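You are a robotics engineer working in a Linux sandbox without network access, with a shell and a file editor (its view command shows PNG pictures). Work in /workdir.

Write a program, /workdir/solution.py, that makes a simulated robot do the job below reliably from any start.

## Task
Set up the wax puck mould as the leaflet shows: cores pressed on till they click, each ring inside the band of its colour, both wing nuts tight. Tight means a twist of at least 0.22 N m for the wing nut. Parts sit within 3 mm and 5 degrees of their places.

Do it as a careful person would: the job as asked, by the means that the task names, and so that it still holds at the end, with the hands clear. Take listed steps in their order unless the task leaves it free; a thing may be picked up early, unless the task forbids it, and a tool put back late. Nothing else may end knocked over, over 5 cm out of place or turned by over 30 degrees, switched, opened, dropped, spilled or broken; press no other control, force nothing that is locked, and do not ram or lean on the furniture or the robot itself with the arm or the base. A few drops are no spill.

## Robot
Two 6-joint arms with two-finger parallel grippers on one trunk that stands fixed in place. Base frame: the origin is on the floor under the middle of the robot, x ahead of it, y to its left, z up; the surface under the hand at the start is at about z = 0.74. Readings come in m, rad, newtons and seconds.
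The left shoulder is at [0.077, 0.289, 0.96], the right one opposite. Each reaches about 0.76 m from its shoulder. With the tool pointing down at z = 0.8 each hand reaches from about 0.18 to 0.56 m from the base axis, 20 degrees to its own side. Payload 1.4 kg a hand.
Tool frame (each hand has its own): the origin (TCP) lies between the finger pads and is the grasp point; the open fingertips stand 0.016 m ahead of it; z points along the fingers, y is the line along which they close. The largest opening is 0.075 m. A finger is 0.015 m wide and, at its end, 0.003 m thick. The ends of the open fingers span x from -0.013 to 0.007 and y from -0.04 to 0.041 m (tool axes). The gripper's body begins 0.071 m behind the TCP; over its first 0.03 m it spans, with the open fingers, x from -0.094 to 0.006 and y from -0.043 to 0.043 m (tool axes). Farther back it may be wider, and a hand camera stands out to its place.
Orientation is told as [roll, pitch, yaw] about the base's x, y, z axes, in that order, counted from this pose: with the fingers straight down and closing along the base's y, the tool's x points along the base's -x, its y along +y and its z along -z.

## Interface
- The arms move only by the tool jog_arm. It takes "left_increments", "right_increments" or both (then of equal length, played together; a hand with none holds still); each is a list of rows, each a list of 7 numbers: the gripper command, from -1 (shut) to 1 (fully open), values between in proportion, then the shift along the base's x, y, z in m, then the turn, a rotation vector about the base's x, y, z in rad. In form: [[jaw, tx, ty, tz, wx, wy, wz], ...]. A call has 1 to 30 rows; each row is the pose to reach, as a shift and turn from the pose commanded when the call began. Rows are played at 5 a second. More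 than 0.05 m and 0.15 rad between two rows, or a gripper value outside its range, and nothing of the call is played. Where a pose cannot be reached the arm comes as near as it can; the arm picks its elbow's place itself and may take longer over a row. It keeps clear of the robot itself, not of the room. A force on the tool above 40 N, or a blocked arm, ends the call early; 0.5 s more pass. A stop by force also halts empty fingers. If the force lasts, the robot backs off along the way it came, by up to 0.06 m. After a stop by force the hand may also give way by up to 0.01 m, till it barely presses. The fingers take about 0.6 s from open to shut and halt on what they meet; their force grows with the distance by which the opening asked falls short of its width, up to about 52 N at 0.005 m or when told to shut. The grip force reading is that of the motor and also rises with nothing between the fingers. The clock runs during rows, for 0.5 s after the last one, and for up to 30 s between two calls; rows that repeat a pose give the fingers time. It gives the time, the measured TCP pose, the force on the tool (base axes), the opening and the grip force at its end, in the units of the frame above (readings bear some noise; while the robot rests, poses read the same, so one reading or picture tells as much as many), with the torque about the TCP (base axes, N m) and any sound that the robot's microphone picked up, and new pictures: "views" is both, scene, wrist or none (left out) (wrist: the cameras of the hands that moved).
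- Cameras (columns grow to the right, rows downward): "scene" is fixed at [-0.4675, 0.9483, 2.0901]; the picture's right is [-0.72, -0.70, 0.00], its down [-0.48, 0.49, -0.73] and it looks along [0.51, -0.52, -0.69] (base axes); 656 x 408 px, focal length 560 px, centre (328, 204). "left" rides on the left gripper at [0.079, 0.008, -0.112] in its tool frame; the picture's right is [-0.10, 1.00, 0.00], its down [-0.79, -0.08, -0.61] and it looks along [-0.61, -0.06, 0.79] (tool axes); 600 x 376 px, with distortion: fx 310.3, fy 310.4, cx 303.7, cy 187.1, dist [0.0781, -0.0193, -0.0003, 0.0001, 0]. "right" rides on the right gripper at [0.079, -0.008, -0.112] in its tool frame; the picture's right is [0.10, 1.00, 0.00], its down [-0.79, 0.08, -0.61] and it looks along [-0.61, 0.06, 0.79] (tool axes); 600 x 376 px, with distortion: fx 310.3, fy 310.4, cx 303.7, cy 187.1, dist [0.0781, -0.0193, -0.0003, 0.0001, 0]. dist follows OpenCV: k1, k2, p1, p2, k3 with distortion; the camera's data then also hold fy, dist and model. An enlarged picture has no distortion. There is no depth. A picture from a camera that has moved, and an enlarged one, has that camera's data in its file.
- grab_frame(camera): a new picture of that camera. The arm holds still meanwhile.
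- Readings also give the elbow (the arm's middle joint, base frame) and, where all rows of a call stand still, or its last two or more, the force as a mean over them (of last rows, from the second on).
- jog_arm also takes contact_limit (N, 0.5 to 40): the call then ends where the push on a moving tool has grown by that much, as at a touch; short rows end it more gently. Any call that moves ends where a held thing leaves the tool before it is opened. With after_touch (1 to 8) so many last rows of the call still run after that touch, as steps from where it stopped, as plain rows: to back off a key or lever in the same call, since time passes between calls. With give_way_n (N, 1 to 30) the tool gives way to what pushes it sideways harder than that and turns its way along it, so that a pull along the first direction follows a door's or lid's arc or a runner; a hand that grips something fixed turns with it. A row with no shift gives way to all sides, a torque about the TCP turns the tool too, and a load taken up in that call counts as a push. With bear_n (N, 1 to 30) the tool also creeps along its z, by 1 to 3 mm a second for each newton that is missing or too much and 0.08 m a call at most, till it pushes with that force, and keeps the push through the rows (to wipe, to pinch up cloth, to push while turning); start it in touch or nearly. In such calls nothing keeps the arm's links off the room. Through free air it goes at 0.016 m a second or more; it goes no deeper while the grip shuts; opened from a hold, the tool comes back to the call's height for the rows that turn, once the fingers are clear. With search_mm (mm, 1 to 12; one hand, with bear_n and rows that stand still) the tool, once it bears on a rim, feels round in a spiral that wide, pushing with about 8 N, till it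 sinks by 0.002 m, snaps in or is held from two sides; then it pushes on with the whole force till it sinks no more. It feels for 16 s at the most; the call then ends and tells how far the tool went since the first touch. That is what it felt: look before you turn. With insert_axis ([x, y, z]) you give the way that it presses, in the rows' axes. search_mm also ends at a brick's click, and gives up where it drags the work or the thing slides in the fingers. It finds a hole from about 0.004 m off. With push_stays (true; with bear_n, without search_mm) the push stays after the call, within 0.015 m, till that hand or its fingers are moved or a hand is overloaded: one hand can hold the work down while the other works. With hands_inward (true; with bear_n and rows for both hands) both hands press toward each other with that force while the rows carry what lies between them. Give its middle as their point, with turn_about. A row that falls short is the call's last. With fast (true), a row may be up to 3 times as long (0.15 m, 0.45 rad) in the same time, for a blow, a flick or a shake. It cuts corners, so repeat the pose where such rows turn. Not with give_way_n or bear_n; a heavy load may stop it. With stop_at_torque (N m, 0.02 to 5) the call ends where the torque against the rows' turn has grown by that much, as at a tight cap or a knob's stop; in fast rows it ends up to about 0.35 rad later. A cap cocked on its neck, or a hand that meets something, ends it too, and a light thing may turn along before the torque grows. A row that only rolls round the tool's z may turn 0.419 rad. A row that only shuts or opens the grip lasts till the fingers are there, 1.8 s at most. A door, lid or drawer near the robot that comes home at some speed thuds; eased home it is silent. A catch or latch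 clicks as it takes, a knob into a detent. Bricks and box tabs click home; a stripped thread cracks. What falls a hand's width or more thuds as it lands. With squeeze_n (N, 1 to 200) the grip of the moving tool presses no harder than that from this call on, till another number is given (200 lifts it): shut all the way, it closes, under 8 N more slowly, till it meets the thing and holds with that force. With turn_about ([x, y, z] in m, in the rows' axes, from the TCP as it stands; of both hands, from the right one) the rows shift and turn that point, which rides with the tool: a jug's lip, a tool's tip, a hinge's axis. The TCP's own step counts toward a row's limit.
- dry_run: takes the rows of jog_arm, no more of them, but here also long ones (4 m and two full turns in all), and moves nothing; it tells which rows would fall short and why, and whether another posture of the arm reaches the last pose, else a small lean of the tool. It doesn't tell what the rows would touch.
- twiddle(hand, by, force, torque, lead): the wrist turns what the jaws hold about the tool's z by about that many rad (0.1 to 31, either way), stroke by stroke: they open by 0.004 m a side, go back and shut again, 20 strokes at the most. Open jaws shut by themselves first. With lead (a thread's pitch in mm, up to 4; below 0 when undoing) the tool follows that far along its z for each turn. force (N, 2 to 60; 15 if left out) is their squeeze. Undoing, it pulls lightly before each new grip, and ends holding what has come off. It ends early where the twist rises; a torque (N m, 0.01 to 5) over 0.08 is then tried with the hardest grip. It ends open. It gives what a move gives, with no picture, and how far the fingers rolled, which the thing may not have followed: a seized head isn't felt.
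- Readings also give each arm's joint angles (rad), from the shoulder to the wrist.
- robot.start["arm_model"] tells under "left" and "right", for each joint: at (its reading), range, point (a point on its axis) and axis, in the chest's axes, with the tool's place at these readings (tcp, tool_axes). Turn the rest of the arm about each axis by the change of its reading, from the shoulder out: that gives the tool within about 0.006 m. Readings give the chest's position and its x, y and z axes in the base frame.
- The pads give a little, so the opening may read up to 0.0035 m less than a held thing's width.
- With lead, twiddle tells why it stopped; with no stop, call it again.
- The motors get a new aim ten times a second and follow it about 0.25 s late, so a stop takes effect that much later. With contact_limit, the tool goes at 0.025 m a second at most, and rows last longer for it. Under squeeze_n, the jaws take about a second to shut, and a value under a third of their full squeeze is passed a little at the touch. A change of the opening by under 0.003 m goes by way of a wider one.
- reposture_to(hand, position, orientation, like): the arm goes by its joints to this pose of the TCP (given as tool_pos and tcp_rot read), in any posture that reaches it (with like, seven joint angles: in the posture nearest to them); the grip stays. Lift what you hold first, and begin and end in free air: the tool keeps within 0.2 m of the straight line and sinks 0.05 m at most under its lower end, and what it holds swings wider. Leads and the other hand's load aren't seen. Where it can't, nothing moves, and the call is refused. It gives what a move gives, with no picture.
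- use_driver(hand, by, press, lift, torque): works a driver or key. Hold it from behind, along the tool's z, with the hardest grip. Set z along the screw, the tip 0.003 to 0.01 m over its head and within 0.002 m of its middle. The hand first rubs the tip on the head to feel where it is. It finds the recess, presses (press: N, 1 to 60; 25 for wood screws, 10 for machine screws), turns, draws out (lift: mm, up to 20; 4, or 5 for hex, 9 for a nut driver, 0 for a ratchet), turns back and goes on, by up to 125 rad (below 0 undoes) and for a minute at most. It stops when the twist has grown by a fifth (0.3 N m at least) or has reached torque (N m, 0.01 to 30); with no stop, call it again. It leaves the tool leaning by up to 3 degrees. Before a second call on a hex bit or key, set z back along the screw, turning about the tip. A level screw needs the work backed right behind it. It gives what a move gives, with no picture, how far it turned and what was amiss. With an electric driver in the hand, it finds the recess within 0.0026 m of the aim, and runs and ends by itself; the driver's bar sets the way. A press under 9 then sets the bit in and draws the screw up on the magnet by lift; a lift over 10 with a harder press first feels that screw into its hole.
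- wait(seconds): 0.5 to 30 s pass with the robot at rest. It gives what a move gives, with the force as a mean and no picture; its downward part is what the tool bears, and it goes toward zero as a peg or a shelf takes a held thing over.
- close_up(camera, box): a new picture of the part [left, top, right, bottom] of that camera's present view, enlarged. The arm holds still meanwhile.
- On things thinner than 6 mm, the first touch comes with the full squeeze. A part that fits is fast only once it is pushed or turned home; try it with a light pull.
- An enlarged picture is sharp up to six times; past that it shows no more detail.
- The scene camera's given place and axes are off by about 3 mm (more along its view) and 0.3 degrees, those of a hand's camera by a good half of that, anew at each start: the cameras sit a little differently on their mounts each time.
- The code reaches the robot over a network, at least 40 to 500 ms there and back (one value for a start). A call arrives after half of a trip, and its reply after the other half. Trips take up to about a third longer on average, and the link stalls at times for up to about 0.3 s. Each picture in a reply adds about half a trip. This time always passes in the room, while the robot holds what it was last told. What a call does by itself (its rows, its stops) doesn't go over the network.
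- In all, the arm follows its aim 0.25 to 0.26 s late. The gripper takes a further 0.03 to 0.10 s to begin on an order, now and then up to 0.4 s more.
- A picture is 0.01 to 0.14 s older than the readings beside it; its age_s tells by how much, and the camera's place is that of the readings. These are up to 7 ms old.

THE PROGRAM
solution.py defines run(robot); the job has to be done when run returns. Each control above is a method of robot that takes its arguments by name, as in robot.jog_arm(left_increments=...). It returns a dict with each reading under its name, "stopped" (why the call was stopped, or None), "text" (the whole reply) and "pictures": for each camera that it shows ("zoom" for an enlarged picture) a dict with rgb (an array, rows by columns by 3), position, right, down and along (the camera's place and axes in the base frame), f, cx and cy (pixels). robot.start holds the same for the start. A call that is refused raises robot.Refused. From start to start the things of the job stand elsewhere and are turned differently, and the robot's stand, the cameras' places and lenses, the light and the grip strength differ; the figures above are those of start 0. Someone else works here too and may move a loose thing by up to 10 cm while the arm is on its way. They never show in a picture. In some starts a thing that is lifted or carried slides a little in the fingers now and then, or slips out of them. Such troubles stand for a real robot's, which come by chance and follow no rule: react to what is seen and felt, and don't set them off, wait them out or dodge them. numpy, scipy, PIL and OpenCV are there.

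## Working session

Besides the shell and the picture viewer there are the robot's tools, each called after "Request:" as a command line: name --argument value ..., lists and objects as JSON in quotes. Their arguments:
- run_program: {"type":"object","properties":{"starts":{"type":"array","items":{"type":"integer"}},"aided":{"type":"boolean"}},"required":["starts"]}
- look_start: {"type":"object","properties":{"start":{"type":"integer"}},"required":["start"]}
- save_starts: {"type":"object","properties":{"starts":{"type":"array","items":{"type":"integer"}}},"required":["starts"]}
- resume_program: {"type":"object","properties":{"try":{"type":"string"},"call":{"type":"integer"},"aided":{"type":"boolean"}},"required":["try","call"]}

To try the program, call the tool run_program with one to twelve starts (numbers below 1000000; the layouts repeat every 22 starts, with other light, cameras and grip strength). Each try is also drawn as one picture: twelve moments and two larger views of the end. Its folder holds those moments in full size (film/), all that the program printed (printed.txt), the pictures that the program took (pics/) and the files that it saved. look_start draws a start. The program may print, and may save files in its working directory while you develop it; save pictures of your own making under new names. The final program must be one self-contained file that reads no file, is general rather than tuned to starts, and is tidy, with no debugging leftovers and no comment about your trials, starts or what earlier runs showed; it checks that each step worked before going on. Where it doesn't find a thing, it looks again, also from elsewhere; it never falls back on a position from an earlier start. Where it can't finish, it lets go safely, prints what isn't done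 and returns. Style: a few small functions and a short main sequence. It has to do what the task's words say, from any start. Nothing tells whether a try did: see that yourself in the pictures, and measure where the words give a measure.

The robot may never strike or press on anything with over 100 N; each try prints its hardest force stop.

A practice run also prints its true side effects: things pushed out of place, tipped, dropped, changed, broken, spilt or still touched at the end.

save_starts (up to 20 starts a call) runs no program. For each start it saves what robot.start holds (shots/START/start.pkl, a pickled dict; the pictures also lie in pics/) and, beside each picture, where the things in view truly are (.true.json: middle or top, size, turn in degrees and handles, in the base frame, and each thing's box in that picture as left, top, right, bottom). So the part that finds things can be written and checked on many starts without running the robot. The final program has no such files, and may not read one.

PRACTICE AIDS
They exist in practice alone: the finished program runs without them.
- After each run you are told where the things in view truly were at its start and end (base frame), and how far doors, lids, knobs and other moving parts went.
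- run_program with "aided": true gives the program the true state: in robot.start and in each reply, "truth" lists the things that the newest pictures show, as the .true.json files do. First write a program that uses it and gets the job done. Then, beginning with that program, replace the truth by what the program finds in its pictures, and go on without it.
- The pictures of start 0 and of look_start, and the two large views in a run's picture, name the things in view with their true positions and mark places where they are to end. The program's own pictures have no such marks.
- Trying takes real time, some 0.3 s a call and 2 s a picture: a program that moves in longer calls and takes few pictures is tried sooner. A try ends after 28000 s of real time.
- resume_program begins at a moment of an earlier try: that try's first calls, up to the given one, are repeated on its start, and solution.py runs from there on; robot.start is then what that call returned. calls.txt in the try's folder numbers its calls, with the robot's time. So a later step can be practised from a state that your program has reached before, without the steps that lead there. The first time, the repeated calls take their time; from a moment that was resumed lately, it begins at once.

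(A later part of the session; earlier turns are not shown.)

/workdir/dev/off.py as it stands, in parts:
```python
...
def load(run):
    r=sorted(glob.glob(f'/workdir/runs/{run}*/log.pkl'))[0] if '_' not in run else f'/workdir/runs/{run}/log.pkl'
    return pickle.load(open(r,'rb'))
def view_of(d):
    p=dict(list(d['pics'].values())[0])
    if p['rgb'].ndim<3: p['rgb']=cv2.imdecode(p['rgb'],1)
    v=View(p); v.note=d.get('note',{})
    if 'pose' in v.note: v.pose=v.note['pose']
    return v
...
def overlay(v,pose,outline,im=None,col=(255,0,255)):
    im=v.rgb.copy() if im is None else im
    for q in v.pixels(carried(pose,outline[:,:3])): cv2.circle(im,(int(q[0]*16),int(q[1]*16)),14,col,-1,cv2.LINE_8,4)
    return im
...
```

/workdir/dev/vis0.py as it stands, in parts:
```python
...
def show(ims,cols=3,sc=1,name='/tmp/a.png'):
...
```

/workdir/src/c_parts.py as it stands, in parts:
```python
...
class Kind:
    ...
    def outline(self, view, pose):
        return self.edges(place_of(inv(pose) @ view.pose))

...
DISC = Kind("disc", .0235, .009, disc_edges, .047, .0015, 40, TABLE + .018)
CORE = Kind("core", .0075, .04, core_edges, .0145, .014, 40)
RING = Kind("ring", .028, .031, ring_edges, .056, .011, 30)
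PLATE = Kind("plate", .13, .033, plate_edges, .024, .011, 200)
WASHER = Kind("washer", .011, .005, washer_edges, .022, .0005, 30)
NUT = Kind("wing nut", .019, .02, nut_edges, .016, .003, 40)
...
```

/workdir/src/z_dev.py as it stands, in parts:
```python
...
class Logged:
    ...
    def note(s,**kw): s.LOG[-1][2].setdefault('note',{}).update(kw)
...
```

Request:
resume_program --try "016_start21" --call 255 --aided true

```text
start 21: the program ran to its end; ended at 432 s after 124 calls; force stops 0; side effects: mould nut is still touched; picture: runs/017_start21/film.png
truly, at the start (base frame, m): mould base middle [0.458, -0.043, 0.773], turned -90.0 degrees; stamp disc middle [0.334, 0.361, 0.762], turned -67.0 degrees; mould ring middle [0.622, 0.09, 0.755], turned 97.0 degrees; stamp disc middle [0.36, 0.3, 0.762], turned -67.0 degrees; mould ring middle [0.644, 0.243, 0.755], turned 49.0 degrees; stamp disc middle [0.386, 0.239, 0.762], turned -67.0 degrees; mould ring middle [0.545, 0.261, 0.755], turned 28.0 degrees; stamp disc middle [0.412, 0.179, 0.762], turned -67.0 degrees; mould ring middle [0.531, 0.162, 0.755], turned -17.0 degrees; clamp plate middle [0.632, -0.297, 0.756], turned -86.0 degrees; thick washer middle [0.278, -0.258, 0.742], turned -147.0 degrees; thick washer middle [0.66, -0.095, 0.742], turned -41.0 degrees; mould core middle [0.402, -0.479, 0.76], turned 59.0 degrees; mould core middle [0.581, 0.018, 0.76], turned -170.0 degrees; mould core middle [0.587, -0.118, 0.76], turned -109.0 degrees; mould core middle [0.489, -0.481, 0.76], turned -177.0 degrees
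truly, at the end (base frame, m): mould base middle [0.458, -0.043, 0.773], turned -90.0 degrees; mould ring middle [0.622, 0.09, 0.755], turned 97.0 degrees; mould ring middle [0.644, 0.243, 0.755], turned 49.0 degrees; stamp disc middle [0.386, 0.239, 0.762], turned -67.0 degrees; mould ring middle [0.545, 0.261, 0.755], turned 28.0 degrees; stamp disc middle [0.425, 0.117, 0.744], turned -64.0 degrees; mould ring middle [0.531, 0.162, 0.755], turned -17.0 degrees; clamp plate middle [0.457, -0.044, 0.801], turned -90.0 degrees; thick washer middle [0.434, -0.207, 0.742], turned 98.0 degrees; thick washer middle [0.66, -0.095, 0.742], turned -41.0 degrees; mould core middle [0.402, -0.479, 0.76], turned 59.0 degrees; mould core middle [0.581, 0.018, 0.76], turned -170.0 degrees; mould core middle [0.587, -0.118, 0.76], turned -109.0 degrees; mould core middle [0.489, -0.481, 0.76], turned -177.0 degrees; wing nut middle [0.298, -0.116, 0.75], turned 15.0 degrees; wing nut middle [0.459, -0.136, 0.824], turned 99.0 degrees
.6 -3.3  2.2] [-0.9 -1.   2.9]
  peck 14 [ 1.2  0.8 -0.9  1.5 -7.   3.7] [-0.1 -0.1  3.5]
WASHER DONE 78
  see wing nut 0.76 [ -1.   -2.3  -2.1   1.   -1.9 -17.1]
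  #85 at grasp [ 0.8  0.2  0.1 -3.  -5.3  0.3] F [0.1 0.4 0.4] M [ 0.01 -0.02  0.  ] gap 0.0298 0.1
  see wing nut 0.75 [-0.5 -0.5  1.5  4.4  0.1 -5. ]
  #88 closed [-2.7  0.7 -1.1  3.8 11.  -3.8] F [0.6 0.4 1.5] M [ 0.03 -0.02 -0.03] gap 0.0149 32.4
  #89 lifted [-6.6 -0.1 -3.3 10.4 27.6 -6.1] F [-0.1  0.6 -0.3] M [-0.01 -0.05 -0.01] gap 0.0149 33.0
  see wing nut 0.7 [-0.1  0.8 -1.4 -1.1 -4.2  3.9]
  plate 0.65 [ 0.6 -1.  -1.1 -3.1 -3.1  3.5]
  stud 0.5714285714285714 [ 0.4  0.5  0.   0.  -0.1  0. ]
  see wing nut 0.57 [-0.1 -0.   0.2 11.1 17.   4.1]
  #95 hover [-0.  -0.8 19.8 17.9 20.2 -2.9] F [-0.3 -0.9 -0.3] M [-0.02 -0.01 -0.01] gap 0.0149 32.6
  #96 hover [ 0.   0.8  4.9  0.3 -0.4  1.4] F [ 1.5 -0.6 -0.2] M [0.   0.04 0.03] gap 0.0149 32.6
HOVER 96
  peck 0 [-1.6 -1.7 -3.  -5.   4.6 -2. ] [-0.1 -0.3  2.7]
  #100 turn 0.3 [-2.4 -0.9 -3.  -3.4  8.4  1.3] F [-0.3  0.1  1.3] M [-0.02  0.02  0.01] gap 0.0149 32.9
     []
  #102 turn 0.6 [-2.6  0.8 -2.7 -3.5 10.9  7.1] F [-0.7  0.8  0.6] M [0.01 0.02 0.  ] gap 0.0149 32.5
     []
  #104 turn 0.9 [-1.9  1.7 -2.7  1.2 14.7  8.9] F [-0.3  0.5  0.7] M [ 0.03  0.03 -0.01] gap 0.0149 33.3
     []
  #106 turn 1.2 [-1.   2.2 -2.7  4.5 12.6 10.5] F [2.6 1.5 3.6] M [0.   0.   0.02] gap 0.0149 32.9
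     []
  #108 turn 1.5 [-0.4  2.8 -2.1  6.2  6.1  8.7] F [-2.4 -0.4  2.4] M [-0.01 -0.04  0.03] gap 0.0149 32.1
     []
  #110 turn 1.8 [ 0.5  3.  -2.5  6.7  9.3  5.9] F [-2.  -2.   2.3] M [-0.05 -0.02  0.01] gap 0.0149 33.1
     []
  #112 turn 2.1 [ 2.   2.5 -2.6  8.   2.3  6.6] F [2.5 0.5 2.8] M [0.03 0.   0.07] gap 0.0149 32.9
     []
  #114 turn 2.4 [ 2.9  1.7 -2.6 11.7 -0.6  4.8] F [2.7 1.4 3. ] M [-0.02  0.    0.06] gap 0.0149 33.2
     []
  #116 turn 2.7 [ 3.3  1.3 -2.6 10.  -5.8  7.5] F [-1.4 -0.5  2.4] M [-0.04 -0.03  0.02] gap 0.0149 33.5
     []
  #118 turn 3.0 [  3.8   1.   -3.1  10.  -10.1   3.5] F [2.4 0.3 3.3] M [ 0.   -0.01  0.02] gap 0.0149 32.8
     []
  #120 turn 3.3 [  4.2   0.   -2.9   7.4 -10.3   7.1] F [ 0.  -0.1  3.1] M [ 0.   -0.02 -0.01] gap 0.0149 33.0
     []
  #122 turn 3.6 [  4.1  -0.4  -3.    5.5 -10.1  -0.8] F [ 1.2 -0.6  3.7] M [-0.01  0.01 -0.02] gap 0.0149 32.8
     []
  see wing nut 0.58 [ -0.1   0.1   0.1 -30.6  -3.1  -0. ]
  #124 pull [ 1.6  2.6  3.7 25.  -7.7  0.8] F [ 0.   1.4 -0.6] M [-0.02 -0.01  0.  ] gap 0.0149 32.8
```

```bash
cd /workdir/runs; cat $(ls -d * | tail -1)/printed.txt | cut -c1-130 | head -40
```

```text
  see washer 0.74 [-0.9 -2.6 -0.7  1.6 -1.9 -0.1]
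  see washer 0.69 [ 0.1 -0.5  0.1 -1.  -7.6 -0.3]
  #20 touch [ 0.8 -0.5 -0.1 -1.1 -0.7 -1.6] F [0.5 0.6 2.1] M [-0.04  0.05  0.01] gap 0.0359 0.0
  see washer 0.74 [ 0.2  0.3  0.  -1.8 -4.2 -1.4]
  #21 touch [ 0.5 -0.5 -0.1  0.1 -0.6 -0.9] F [0.5 0.6 2.1] M [-0.04  0.05  0.01] gap 0.0359 0.0
  #22 closed [ 0.9 -0.8 -0.3 -8.3  0.   3.3] F [-0.1 -0.6  3.1] M [ 0.03 -0.02  0.02] gap 0.021 27.0
  #23 lifted [-1.9 -0.3 -3.3 -1.3  6.9 -0.3] F [-0.3  0.  -0.7] M [ 0.03 -0.02 -0.01] gap 0.021 26.2
  see washer 0.6 [-0.5 -0.3 -0.3  4.8 11.9  1.6]
  plate 0.76 [ 1.7 -1.  -0.8 -5.8 -1.1  2.2]
  stud 0.23943661971830985 [-2.5 -1.6 -0.1 -0.  -0.  -0. ]
  see washer 0.58 [ 0.2  0.1 -0.3  4.7 -6.2  0.1]
  #29 hover [-0.6  1.9 34.   9.4 -5.7 -2.6] F [-1.  -0.8 -0.2] M [-0.02  0.   -0.04] gap 0.021 26.6
  #30 hover [-0.8  0.9 25.2  3.3  2.   2.3] F [-2.9 -0.9 -0.6] M [-0.02 -0.03 -0.01] gap 0.021 26.6
  peck 0 [ 0.3  1.1 -0.9  1.7 -2.4  4.5] [1.  0.  3.9]
  peck 1 [ 0.9 -0.1 -0.9  2.5 -4.7  2.8] [-0.6  1.1  4.5]
  peck 2 [-0.7 -1.1 -1.   0.7  0.6  1.6] [1.6 0.8 4.9]
  peck 3 [ 0.5 -0.  -0.9  1.9 -3.5  1.6] [0.7 0.7 3. ]
  peck 4 [-0.1 -0.2 -0.7  1.4 -5.3  2.4] [0.6 0.4 4. ]
  peck 5 [-0.6 -0.3 -0.9 -1.6 -3.2  3.3] [-1.   1.2  2.5]
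  peck 6 [ 0.4  0.2 -1.1 -2.5 -1.7  3.3] [-2.  -1.5  1. ]
  peck 7 [ 1.1  0.3 -1.1 -0.8 -6.2  3.3] [ 0.1 -1.3  2.7]
  peck 8 [-0.5 -0.8 -0.9 -0.9 -3.7  1.9] [-1.8 -0.2  4.8]
  peck 9 [ 0.2 -0.2 -1.  -0.1 -5.4  3. ] [0.2 0.8 5.3]
  peck 10 [-0.6  0.7 -1.   0.1 -4.   4.3] [0.4 0.5 3.6]
  peck 11 [ 0.4  0.9 -0.9  1.8 -6.6  4.6] [0.1 0.2 3.7]
  peck 12 [-0.8 -1.6 -1.2 -0.9 -3.5  1.9] [-0.6  0.4  1.9]
  peck 13 [ 1.  -0.3 -0.9 -0.6 -3.3  2.2] [-0.9 -1.   2.9]
  peck 14 [ 1.2  0.8 -0.9  1.5 -7.   3.7] [-0.1 -0.1  3.5]
WASHER DONE 78
  see wing nut 0.76 [ -1.   -2.3  -2.1   1.   -1.9 -17.1]
  #85 at grasp [ 0.8  0.2  0.1 -3.  -5.3  0.3] F [0.1 0.4 0.4] M [ 0.01 -0.02  0.  ] gap 0.0298 0.1
  see wing nut 0.75 [-0.5 -0.5  1.5  4.4  0.1 -5. ]
  #88 closed [-2.7  0.7 -1.1  3.8 11.  -3.8] F [0.6 0.4 1.5] M [ 0.03 -0.02 -0.03] gap 0.0149 32.4
  #89 lifted [-6.6 -0.1 -3.3 10.4 27.6 -6.1] F [-0.1  0.6 -0.3] M [-0.01 -0.05 -0.01] gap 0.0149 33.0
  see wing nut 0.7 [-0.1  0.8 -1.4 -1.1 -4.2  3.9]
  plate 0.65 [ 0.6 -1.  -1.1 -3.1 -3.1  3.5]
  stud 0.5714285714285714 [ 0.4  0.5  0.   0.  -0.1  0. ]
  see wing nut 0.57 [-0.1 -0.   0.2 11.1 17.   4.1]
  #95 hover [-0.  -0.8 19.8 17.9 20.2 -2.9] F [-0.3 -0.9 -0.3] M [-0.02 -0.01 -0.01] gap 0.0149 32.6
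  #96 hover [ 0.   0.8  4.9  0.3 -0.4  1.4] F [ 1.5 -0.6 -0.2] M [0.   0.04 0.03] gap 0.0149 32.6
```

```bash
cd /workdir/dev; paste <(sed -n '37,44p' ../runs/016_start21/calls.txt) <(sed -n '37,44p' ../runs/017_start21/calls.txt); cat >> off.py <<'E'
KINDS_={k.name:k for k in (DISC,CORE,RING,PLATE,WASHER,NUT)}
def pics(L,ks,cols=3,sc=1,dots=True):
    ims=[]
    for k in ks:
        if 'pics' not in L[k][2]: continue
        v=view_of(L[k][2]); im=v.rgb
        if dots and 'fit' in v.note: im=overlay(v,v.note['fit'],v.note['outline'] if 'outline' in v.note else KINDS_[v.note['kind']].outline(v,v.note['fit']))
        im=im.astype(np.uint8); cv2.putText(im,str(k),(3,14),0,.5,(255,255,0)); ims.append(im)
    show(ims,cols,sc)
E
cat > t.py <<'E'
from off import *
L=load('017')
pics(L,[21,24,27,28,29,80,86,90,94,95,98,123])
E
python3 t.py
```

```text
37 44.9 s close_up	37 44.9 s close_up
38 47.1 s jog_arm	38 47.1 s jog_arm
39 48.6 s jog_arm	39 48.6 s jog_arm
40 48.8 s close_up	40 48.8 s close_up
41 51.6 s jog_arm	41 50.9 s jog_arm
42 52.9 s jog_arm	42 52.2 s jog_arm
43 53.1 s grab_frame	43 52.4 s grab_frame
44 53.5 s close_up	44 52.7 s close_up
```

View /tmp/a.png

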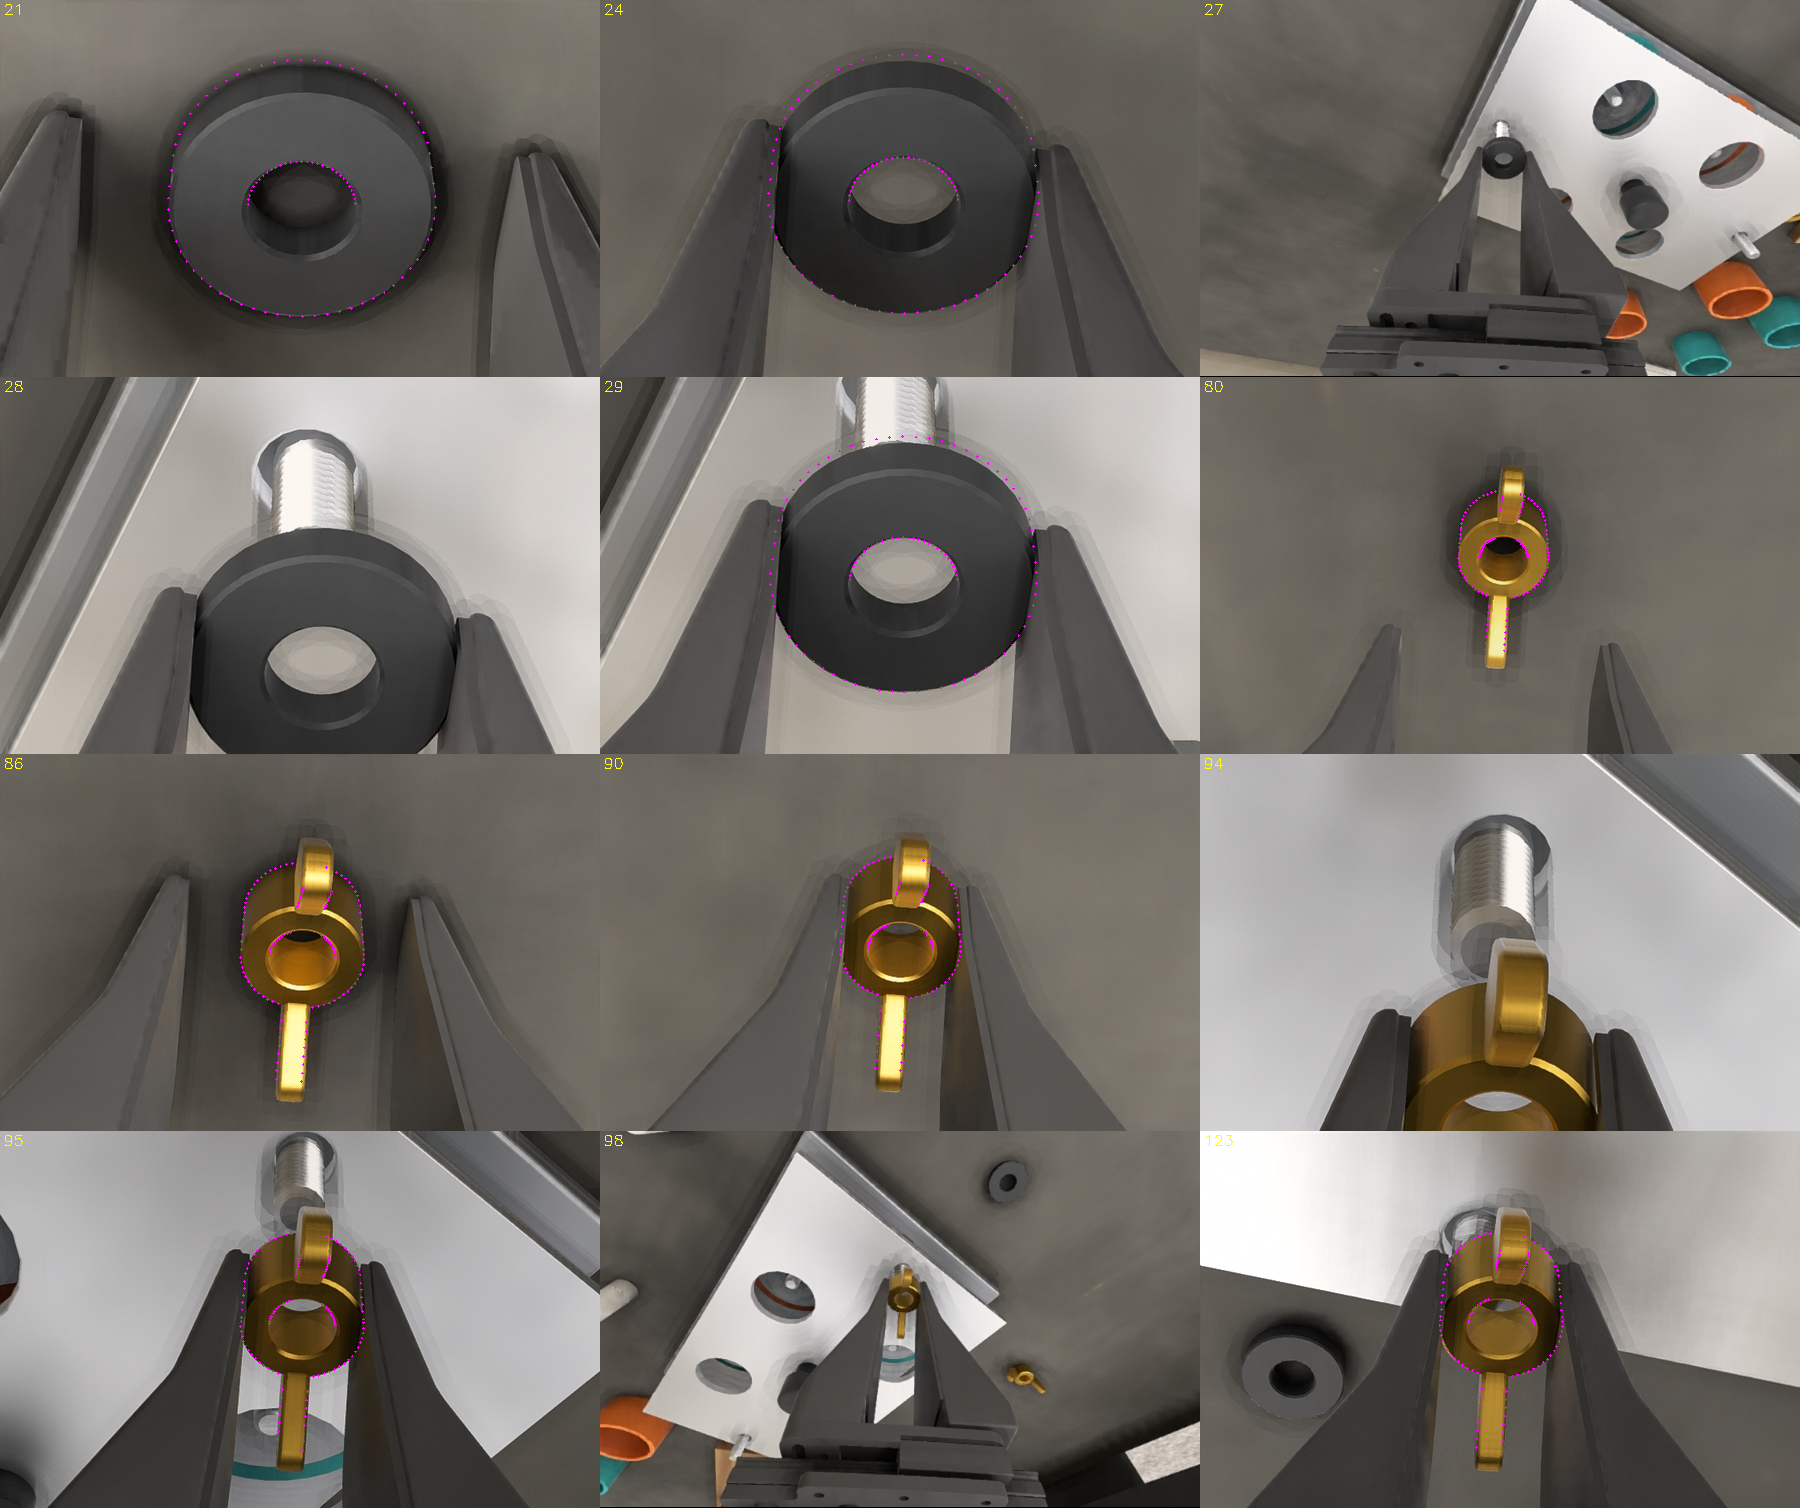

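```bash
cd /workdir/dev; grep -h -A12 '"wing nut"' ../shots/*/pics/*.true.json | head -0; python3 - <<'E'
import pickle,glob
for f in glob.glob('../shots/*/pics/*.true.json')[:20]:
    import json
    t=json.load(open(f)); t=t if isinstance(t,list) else [v for v in t.values() if isinstance(v,list)][0]
    for x in t:
        if 'nut' in x['name']: print(x); break
E
cat > t.py <<'E'
from off import *
L=load('010')
ks=[k for k in range(len(L)) if L[k][0]=='close_up']; print(ks)
pics(L,ks[5:9]+ks[11:13],2,1.5)
E
python3 t.py
```

```text
{'name': 'wing nut', 'centre': [0.324, -0.22, 0.75], 'size': [0.038, 0.016, 0.02], 'yaw': -122.0, 'tilt': 0, 'foot_top_z': [0.74, 0.76], 'box': [432, 133, 442, 142]}
{'name': 'wing nut', 'centre': [0.324, -0.22, 0.75], 'size': [0.038, 0.016, 0.02], 'yaw': -122.0, 'tilt': 0, 'foot_top_z': [0.74, 0.76], 'box': [138, 86, 175, 110]}
{'name': 'wing nut', 'centre': [0.324, -0.22, 0.75], 'size': [0.038, 0.016, 0.02], 'yaw': -122.0, 'tilt': 0, 'foot_top_z': [0.74, 0.76]}
[3, 18, 22, 26, 30, 47, 51, 55, 59, 63, 67, 71, 75, 79]
```

View /tmp/a.png

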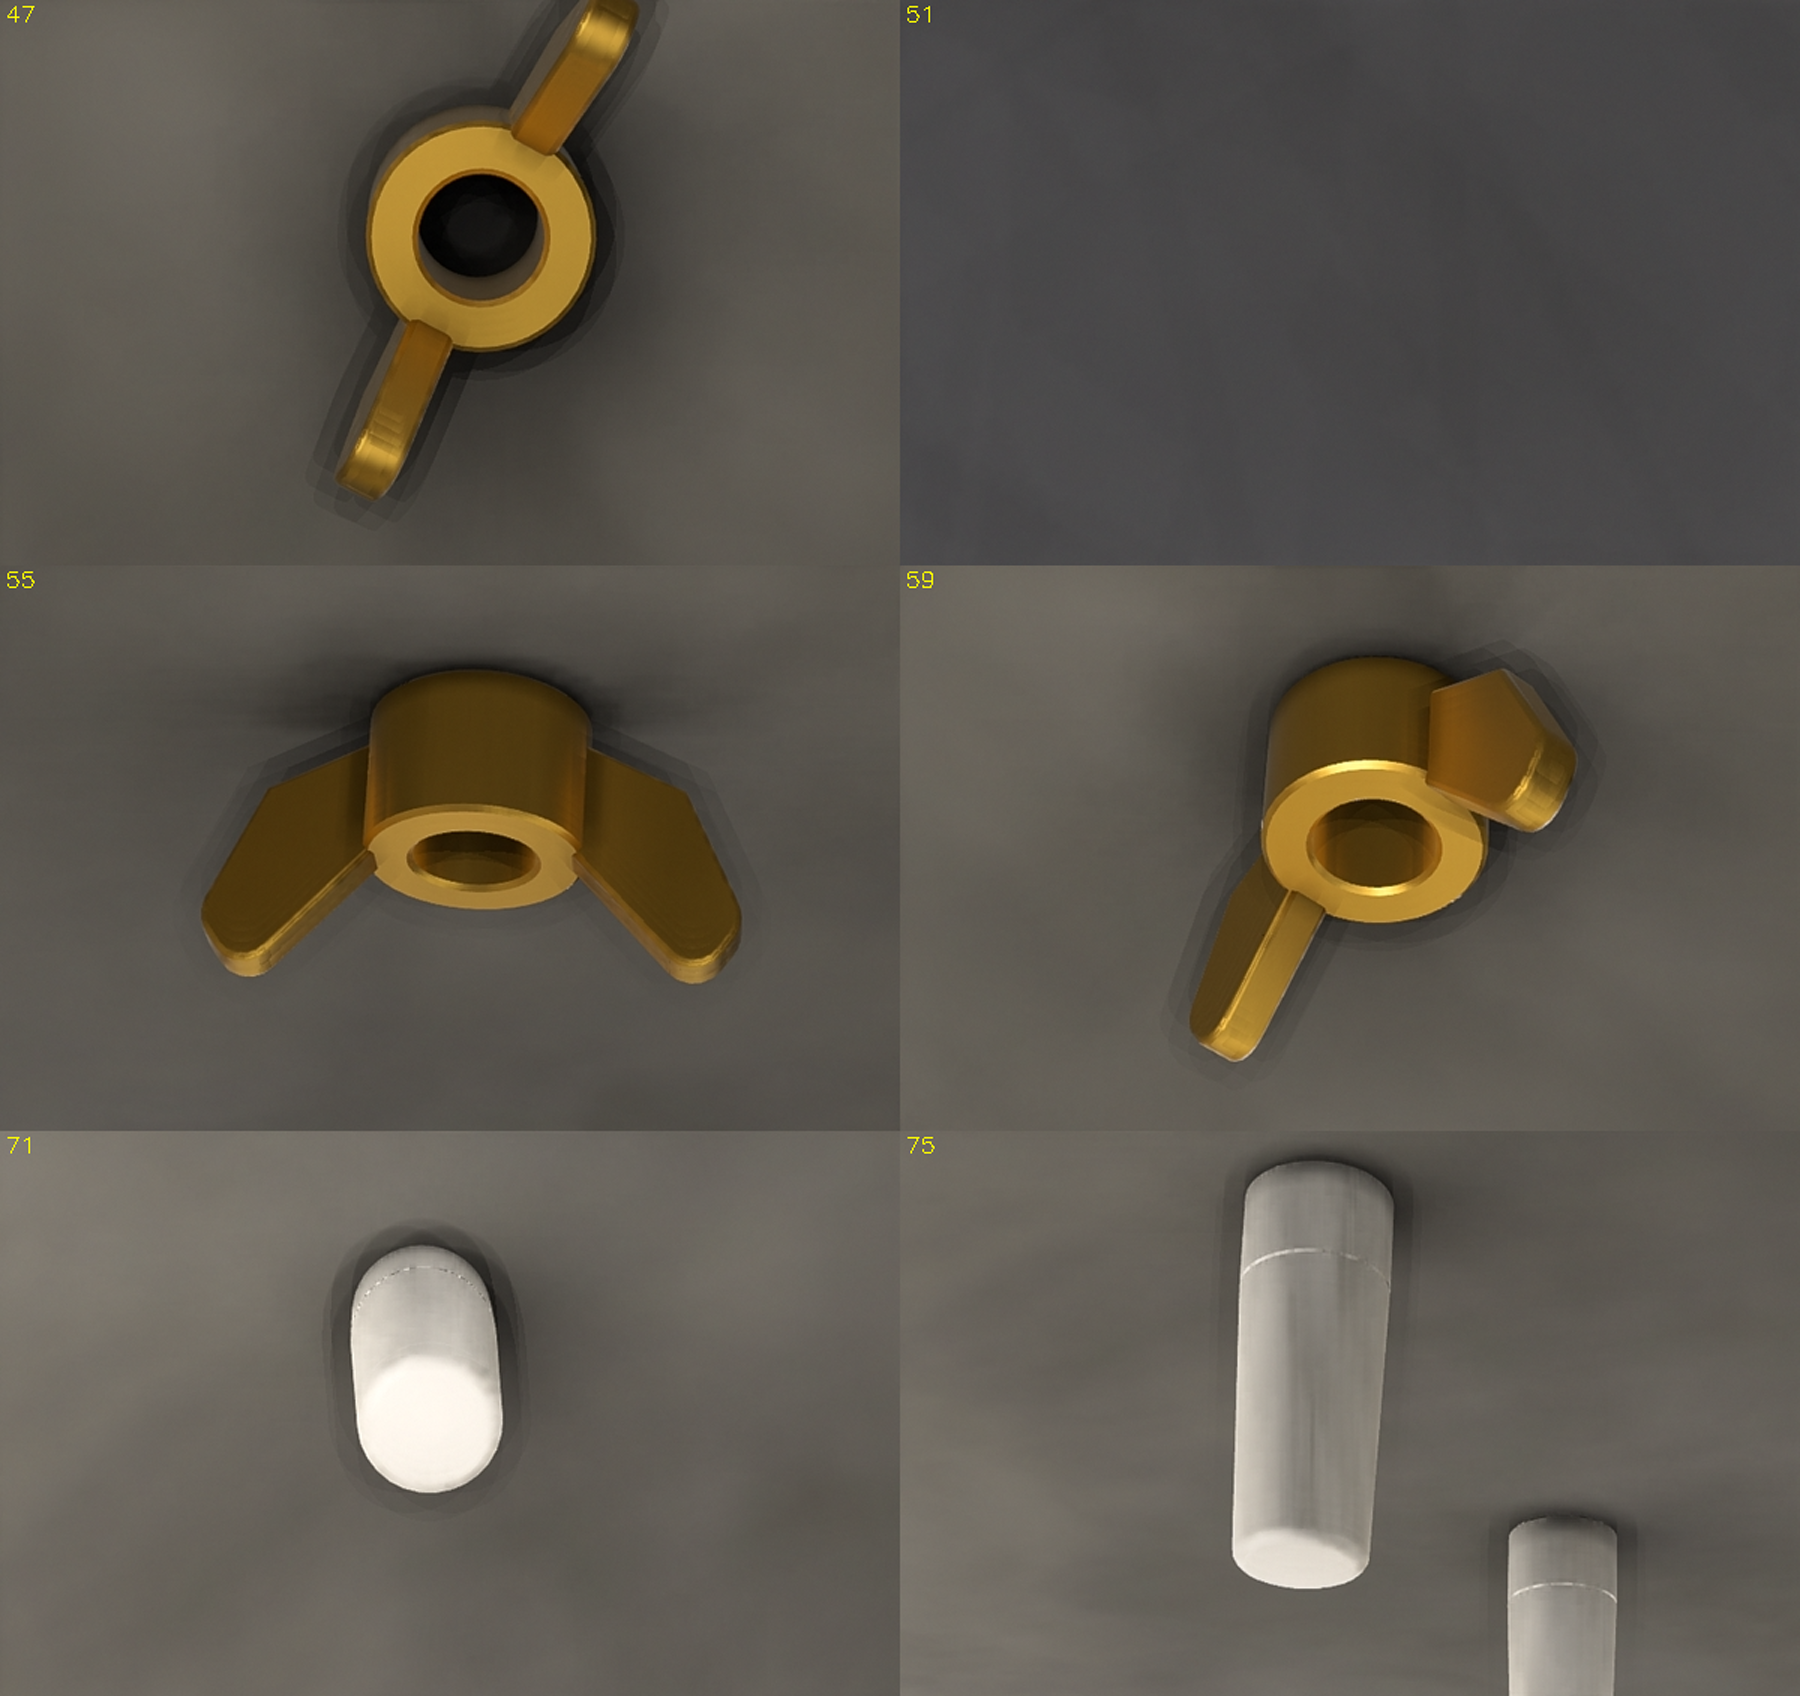

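```bash
cd /workdir && ls && ls src dev && cat src/a_geo.py src/b_view.py
```

```text
dev
pics
runs
shots
solution.py
src
start0
dev:
ba.py
cal.pkl
cal1.py
cal2.py
cal3.py
cal4.py
cal5.py
cal6.py
dims.py
e1.py
e10.py
e11.py
e12.py
e2.py
e3.py
e4.py
e5.py
e6.py
e7.py
e8.py
e9.py
fing.py
fing2.py
lag.py
lib0.py
mk.sh
mont.py
nut.pkl
off.py
stiff.py
t.py
vis0.py
x_common.py

src:
a_geo.py
b_view.py
c_base.py
c_parts.py
d_arm.py
z_dev.py
"""Sets up the wax puck mould: discs, cores, rings, clamp plate, washers, wing nuts."""
import itertools

import cv2
import numpy as np
from scipy.ndimage import gaussian_filter1d
from scipy.optimize import least_squares
from scipy.spatial.transform import Rotation

MM = 0.001
TABLE = 0.74
X, Y, Z = np.eye(3)
inv, norm = np.linalg.inv, np.linalg.norm


class Failed(Exception):
    """A step did not work."""


# ---------------------------------------------------------------- poses (4 x 4, stackable)

def shift(v):
    v = np.asarray(v, float)
    pose = np.tile(np.eye(4), v.shape[:-1] + (1, 1))
    pose[..., :3, 3] = v
    return pose


def turn(axis, angle=1.0):
    v = np.asarray(angle, float)[..., None] * axis
    pose = shift(0 * v)
    pose[..., :3, :3] = Rotation.from_rotvec(v.reshape(-1, 3)).as_matrix().reshape(v.shape + (3,))
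    return pose


def place_of(pose):
    return pose[..., :3, 3]


def yaw_of(pose):
    return np.arctan2(-pose[..., 0, 1], pose[..., 1, 1])


def tilt_of(pose):
    return np.arccos(np.clip(pose[..., 2, 2], -1, 1))


def carried(pose, points):
    return points @ pose[..., :3, :3].swapaxes(-1, -2) + pose[..., None, :3, 3]


def nudged(pose, step):
    """The pose shifted by step[:3] and turned about its own origin by step[3:]."""
    return shift(place_of(pose) + step[..., :3]) @ turn(step[..., 3:]) @ shift(-place_of(pose)) @ pose


def step_between(start, end):
    spin = Rotation.from_matrix(end[..., :3, :3] @ start[..., :3, :3].swapaxes(-1, -2))
    return np.concatenate([place_of(end) - place_of(start), spin.as_rotvec()], -1)


def wrapped(angle, period=2 * np.pi):
    return (angle + period / 2) % period - period / 2


def grid(*axes):
    return np.stack(np.meshgrid(*axes, indexing="ij"), -1).reshape(-1, len(axes))


def spread(half, step):
    return np.arange(-int(half / step), int(half / step) + 1) * step


# ---------------------------------------------------------------- the arms' geometry

AXES = np.array([Z, Y, Y, Y, X, Z])
LINKS = np.array([[.02, 0, 0], [0, 0, .264], [.245, 0, .06], [0, 0, -.074], [0, 0, 0], [-.044, 0, -.1663]])
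DOWN = turn(Y, np.pi)
STIFFNESS = np.array([80, 80, 80, 10, 10, 10])
BACKLASH = np.array([.0017, 0, 0, 0, .0004, .0004])


def shoulder(side):
    return np.array([.06, .3 * side, .96])


def tool_pose(side, joints):
    pose = shift(shoulder(side))
    for k in range(6):
        pose = pose @ turn(AXES[k], joints[..., k]) @ shift(LINKS[k])
    return pose @ DOWN


def joints_for(side, pose):
    """The joint angles for a tool pose, and how much farther the wrist could still stretch."""
    flange = shift(-shoulder(side)) @ pose @ DOWN @ shift(-LINKS[5])
    wrist = place_of(flange)
    swing = np.arctan2(wrist[..., 1], wrist[..., 0])
    m = turn(Z, -swing) @ flange
    pitch = np.arctan2(m[..., 0, 2], m[..., 2, 2])
    out = norm(wrist[..., :2], axis=-1) - LINKS[0, 0] - LINKS[3, 2] * np.sin(pitch)
    up = wrist[..., 2] - LINKS[3, 2] * np.cos(pitch)
    upper, fore, span = norm(LINKS[1]), norm(LINKS[2]), np.hypot(out, up)
    bend = np.arccos(np.clip((span ** 2 - upper ** 2 - fore ** 2) / (2 * upper * fore), -1, 1))
    lift = np.arctan2(out, up) - np.arctan2(fore * np.sin(bend), upper + fore * np.cos(bend))
    elbow = bend - np.arctan2(LINKS[2, 0], LINKS[2, 2])
    return np.stack([swing, lift, elbow, pitch - lift - elbow, -np.arcsin(np.clip(m[..., 1, 2], -1, 1)),
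                     np.arctan2(m[..., 1, 0], m[..., 1, 1])], -1), upper + fore - span


# How far off the readings may be: arm mount, joint zeros, sag under gravity.
ERROR_SIZES = np.r_[[.008] * 3, .02, .02, .002, [.03] * 6, .03, .05, .12]


def true_tool_pose(side, joints, error):
    pitches = np.cumsum(joints[..., 1:4], -1)
    levers = np.sin(pitches + [0, 1.33, 0]) * [.42, .25, -.07]
    true = joints + error[6:12]
    true[..., 1:4] += error[12:15] * np.cumsum(levers[..., ::-1], -1)[..., ::-1]
    mount = shift(shoulder(side))
    return nudged(mount, error[:6]) @ inv(mount) @ tool_pose(side, true)


def hand_frame(yaw, lean):
    """The tool's axes when it faces along yaw, fingertips leaning ahead, and closes level."""
    return turn(Z, yaw) @ turn(Y, -np.asarray(lean)) @ DOWN


# ---------------------------------------------------------------- seeing

class View:
    """A picture with its lens and the camera's pose."""

    def __init__(self, picture):
        self.rgb = picture["rgb"].astype(np.float32)
        self.focal = np.array([picture["f"], picture.get("fy", picture["f"])])
        self.centre = np.array([picture["cx"], picture["cy"]]) - 0.5
        self.lens = picture.get("dist", [0] * 5)
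        axes = np.array([picture["right"], picture["down"], picture["along"]]).T
        self.pose = shift(picture["position"]) @ turn(Rotation.from_matrix(axes).as_rotvec())
        self.size = np.array(self.rgb.shape[1::-1])

    def pixels(self, points):
        local = (points - place_of(self.pose)) @ self.pose[:3, :3]
        flat = np.clip(local[..., :2] / np.maximum(local[..., 2:], 1e-4), -9, 9)
        r2 = np.minimum((flat ** 2).sum(-1, keepdims=True), 2)
        k1, k2, p1, p2, k3 = self.lens
        slant = np.array([p2, p1])
        bent = flat * (1 + r2 * (k1 + r2 * (k2 + r2 * k3)) + 2 * (flat @ slant)[..., None]) + r2 * slant
        return bent * self.focal + self.centre

    def pixel_size(self, point):
        return max((point - place_of(self.pose)) @ self.pose[:3, 2], .02) / self.focal[0]


def sample(image, pixels, outside=np.nan):
    flat = pixels.reshape(-1, 2).astype(np.float32)
    block = np.resize(flat, (len(flat) // 1024 + 1, 1024, 2))
    values = cv2.remap(image, block, None, cv2.INTER_LINEAR, borderValue=(outside,) * 4)
    return values.reshape((-1,) + image.shape[2:])[:len(flat)].reshape(pixels.shape[:-1] + image.shape[2:])


# An outline has a row for each edge point: place, direction, and the change of colour across it (0 if unknown).

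def circle(radius, height, count=40, at=(0, 0), inward=(0, 0, 0)):
    angle = np.linspace(0, 2 * np.pi, count, endpoint=False)
    out = np.c_[np.cos(angle), np.sin(angle), 0 * angle]
    return np.c_[out * radius + [*at, height], np.cross(Z, out), np.tile(inward, (count, 1))]


def line(start, end, count, leftward=(0, 0, 0)):
    along = np.subtract(end, start)
    points = start + along * (np.arange(count)[:, None] + .5) / count
    return np.c_[points, np.tile(along / norm(along), (count, 1)), np.tile(leftward, (count, 1))]


def drawn(view, pose, outline):
    """Where an outline falls in the picture, and the normals to it there."""
    at = view.pixels(carried(pose, outline[:, :3]))
    along = view.pixels(carried(pose, outline[:, :3] + 1e-4 * outline[:, 3:6])) - at
    return at, along[..., ::-1] * [1, -1] / (norm(along, axis=-1, keepdims=True) + 1e-12)


def edge_strength(slope, colour):
    known = norm(colour, axis=-1)
    signed = np.maximum((slope * colour).sum(-1), 0) / np.maximum(known, 1e-6)
    return np.nan_to_num(np.where(known > 0, signed, norm(slope, axis=-1)))


def edge_scores(view, poses, outline, blur, contrast=12):
    """For each pose, how much of the outline lies on edges of the picture, from 0 to 1."""
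    soft = cv2.GaussianBlur(view.rgb, (0, 0), blur)
    at, normal = drawn(view, poses, outline)
    across, down = (sample(cv2.Sobel(soft, -1, *d) * (2.5 * blur / 8), at, 0) for d in ((1, 0), (0, 1)))
    strength = edge_strength(across * normal[..., :1] + down * normal[..., 1:], outline[:, 6:])
    askew = norm(across * normal[..., 1:] - down * normal[..., :1], axis=-1)
    strength = np.maximum(strength - askew, 0)
    return (strength / (strength + contrast)).mean(-1)


def nearest_edges(view, pose, outline, reach):
    """For each point of the outline, the distance (pixels) to the likeliest edge and that edge's weight."""
    at, normal = drawn(view, pose, outline)
    offsets = spread(reach + 4, .5)
    profile = sample(view.rgb, at[:, None] + offsets[:, None] * normal[:, None])
    strength = edge_strength(gaussian_filter1d(profile, 2, axis=1, order=1) * 7, outline[:, None, 6:])
    before, middle, after = strength[:, 4:-6], strength[:, 5:-5], strength[:, 6:-4]
    weight = (middle > before) * (middle >= after) * (before * after > 0) * middle ** 2 / (middle ** 2 + 15 ** 2)
    best = np.arange(len(at)), (weight * middle ** .3 * np.exp(-(offsets[5:-5] / reach) ** 2)).argmax(1)
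    fine = (after - before)[best] / np.maximum((2 * middle - before - after)[best], 1e-6) / 4
    return offsets[5:-5][best[1]] + np.clip(fine, -1, 1), weight[best]


def fit_pose(view, pose, outline, doubt, reach, expected=None):
    """Pulls an outline onto the picture's edges: the pose, the share that lies on edges, the information matrix."""
    expected = pose if expected is None else expected
    prior = np.diag(1 / np.square(doubt))
    for reach in np.geomspace(max(reach / view.pixel_size(place_of(pose)), 2), 1.5, 6):
        offsets, weight = nearest_edges(view, pose, outline, reach)
        at, normal = drawn(view, pose, outline)
        slopes = ((drawn(view, nudged(pose, 1e-5 * np.eye(6)), outline)[0] - at) * normal).sum(-1).T / 1e-5
        step, drift = np.zeros(6), step_between(expected, pose)
        for scale in np.geomspace(reach, reach / 3, 5):
            trust = weight / (1 + ((offsets - slopes @ step) / scale) ** 2) ** 2 / scale ** 2
            information = slopes.T @ (slopes * trust[:, None])
            step = np.linalg.solve(information + prior, slopes.T @ (trust * offsets) - prior @ drift)
        pose = nudged(pose, step)
    return pose, np.mean((abs(offsets - slopes @ step) < 1) * (weight > .2)), information
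```

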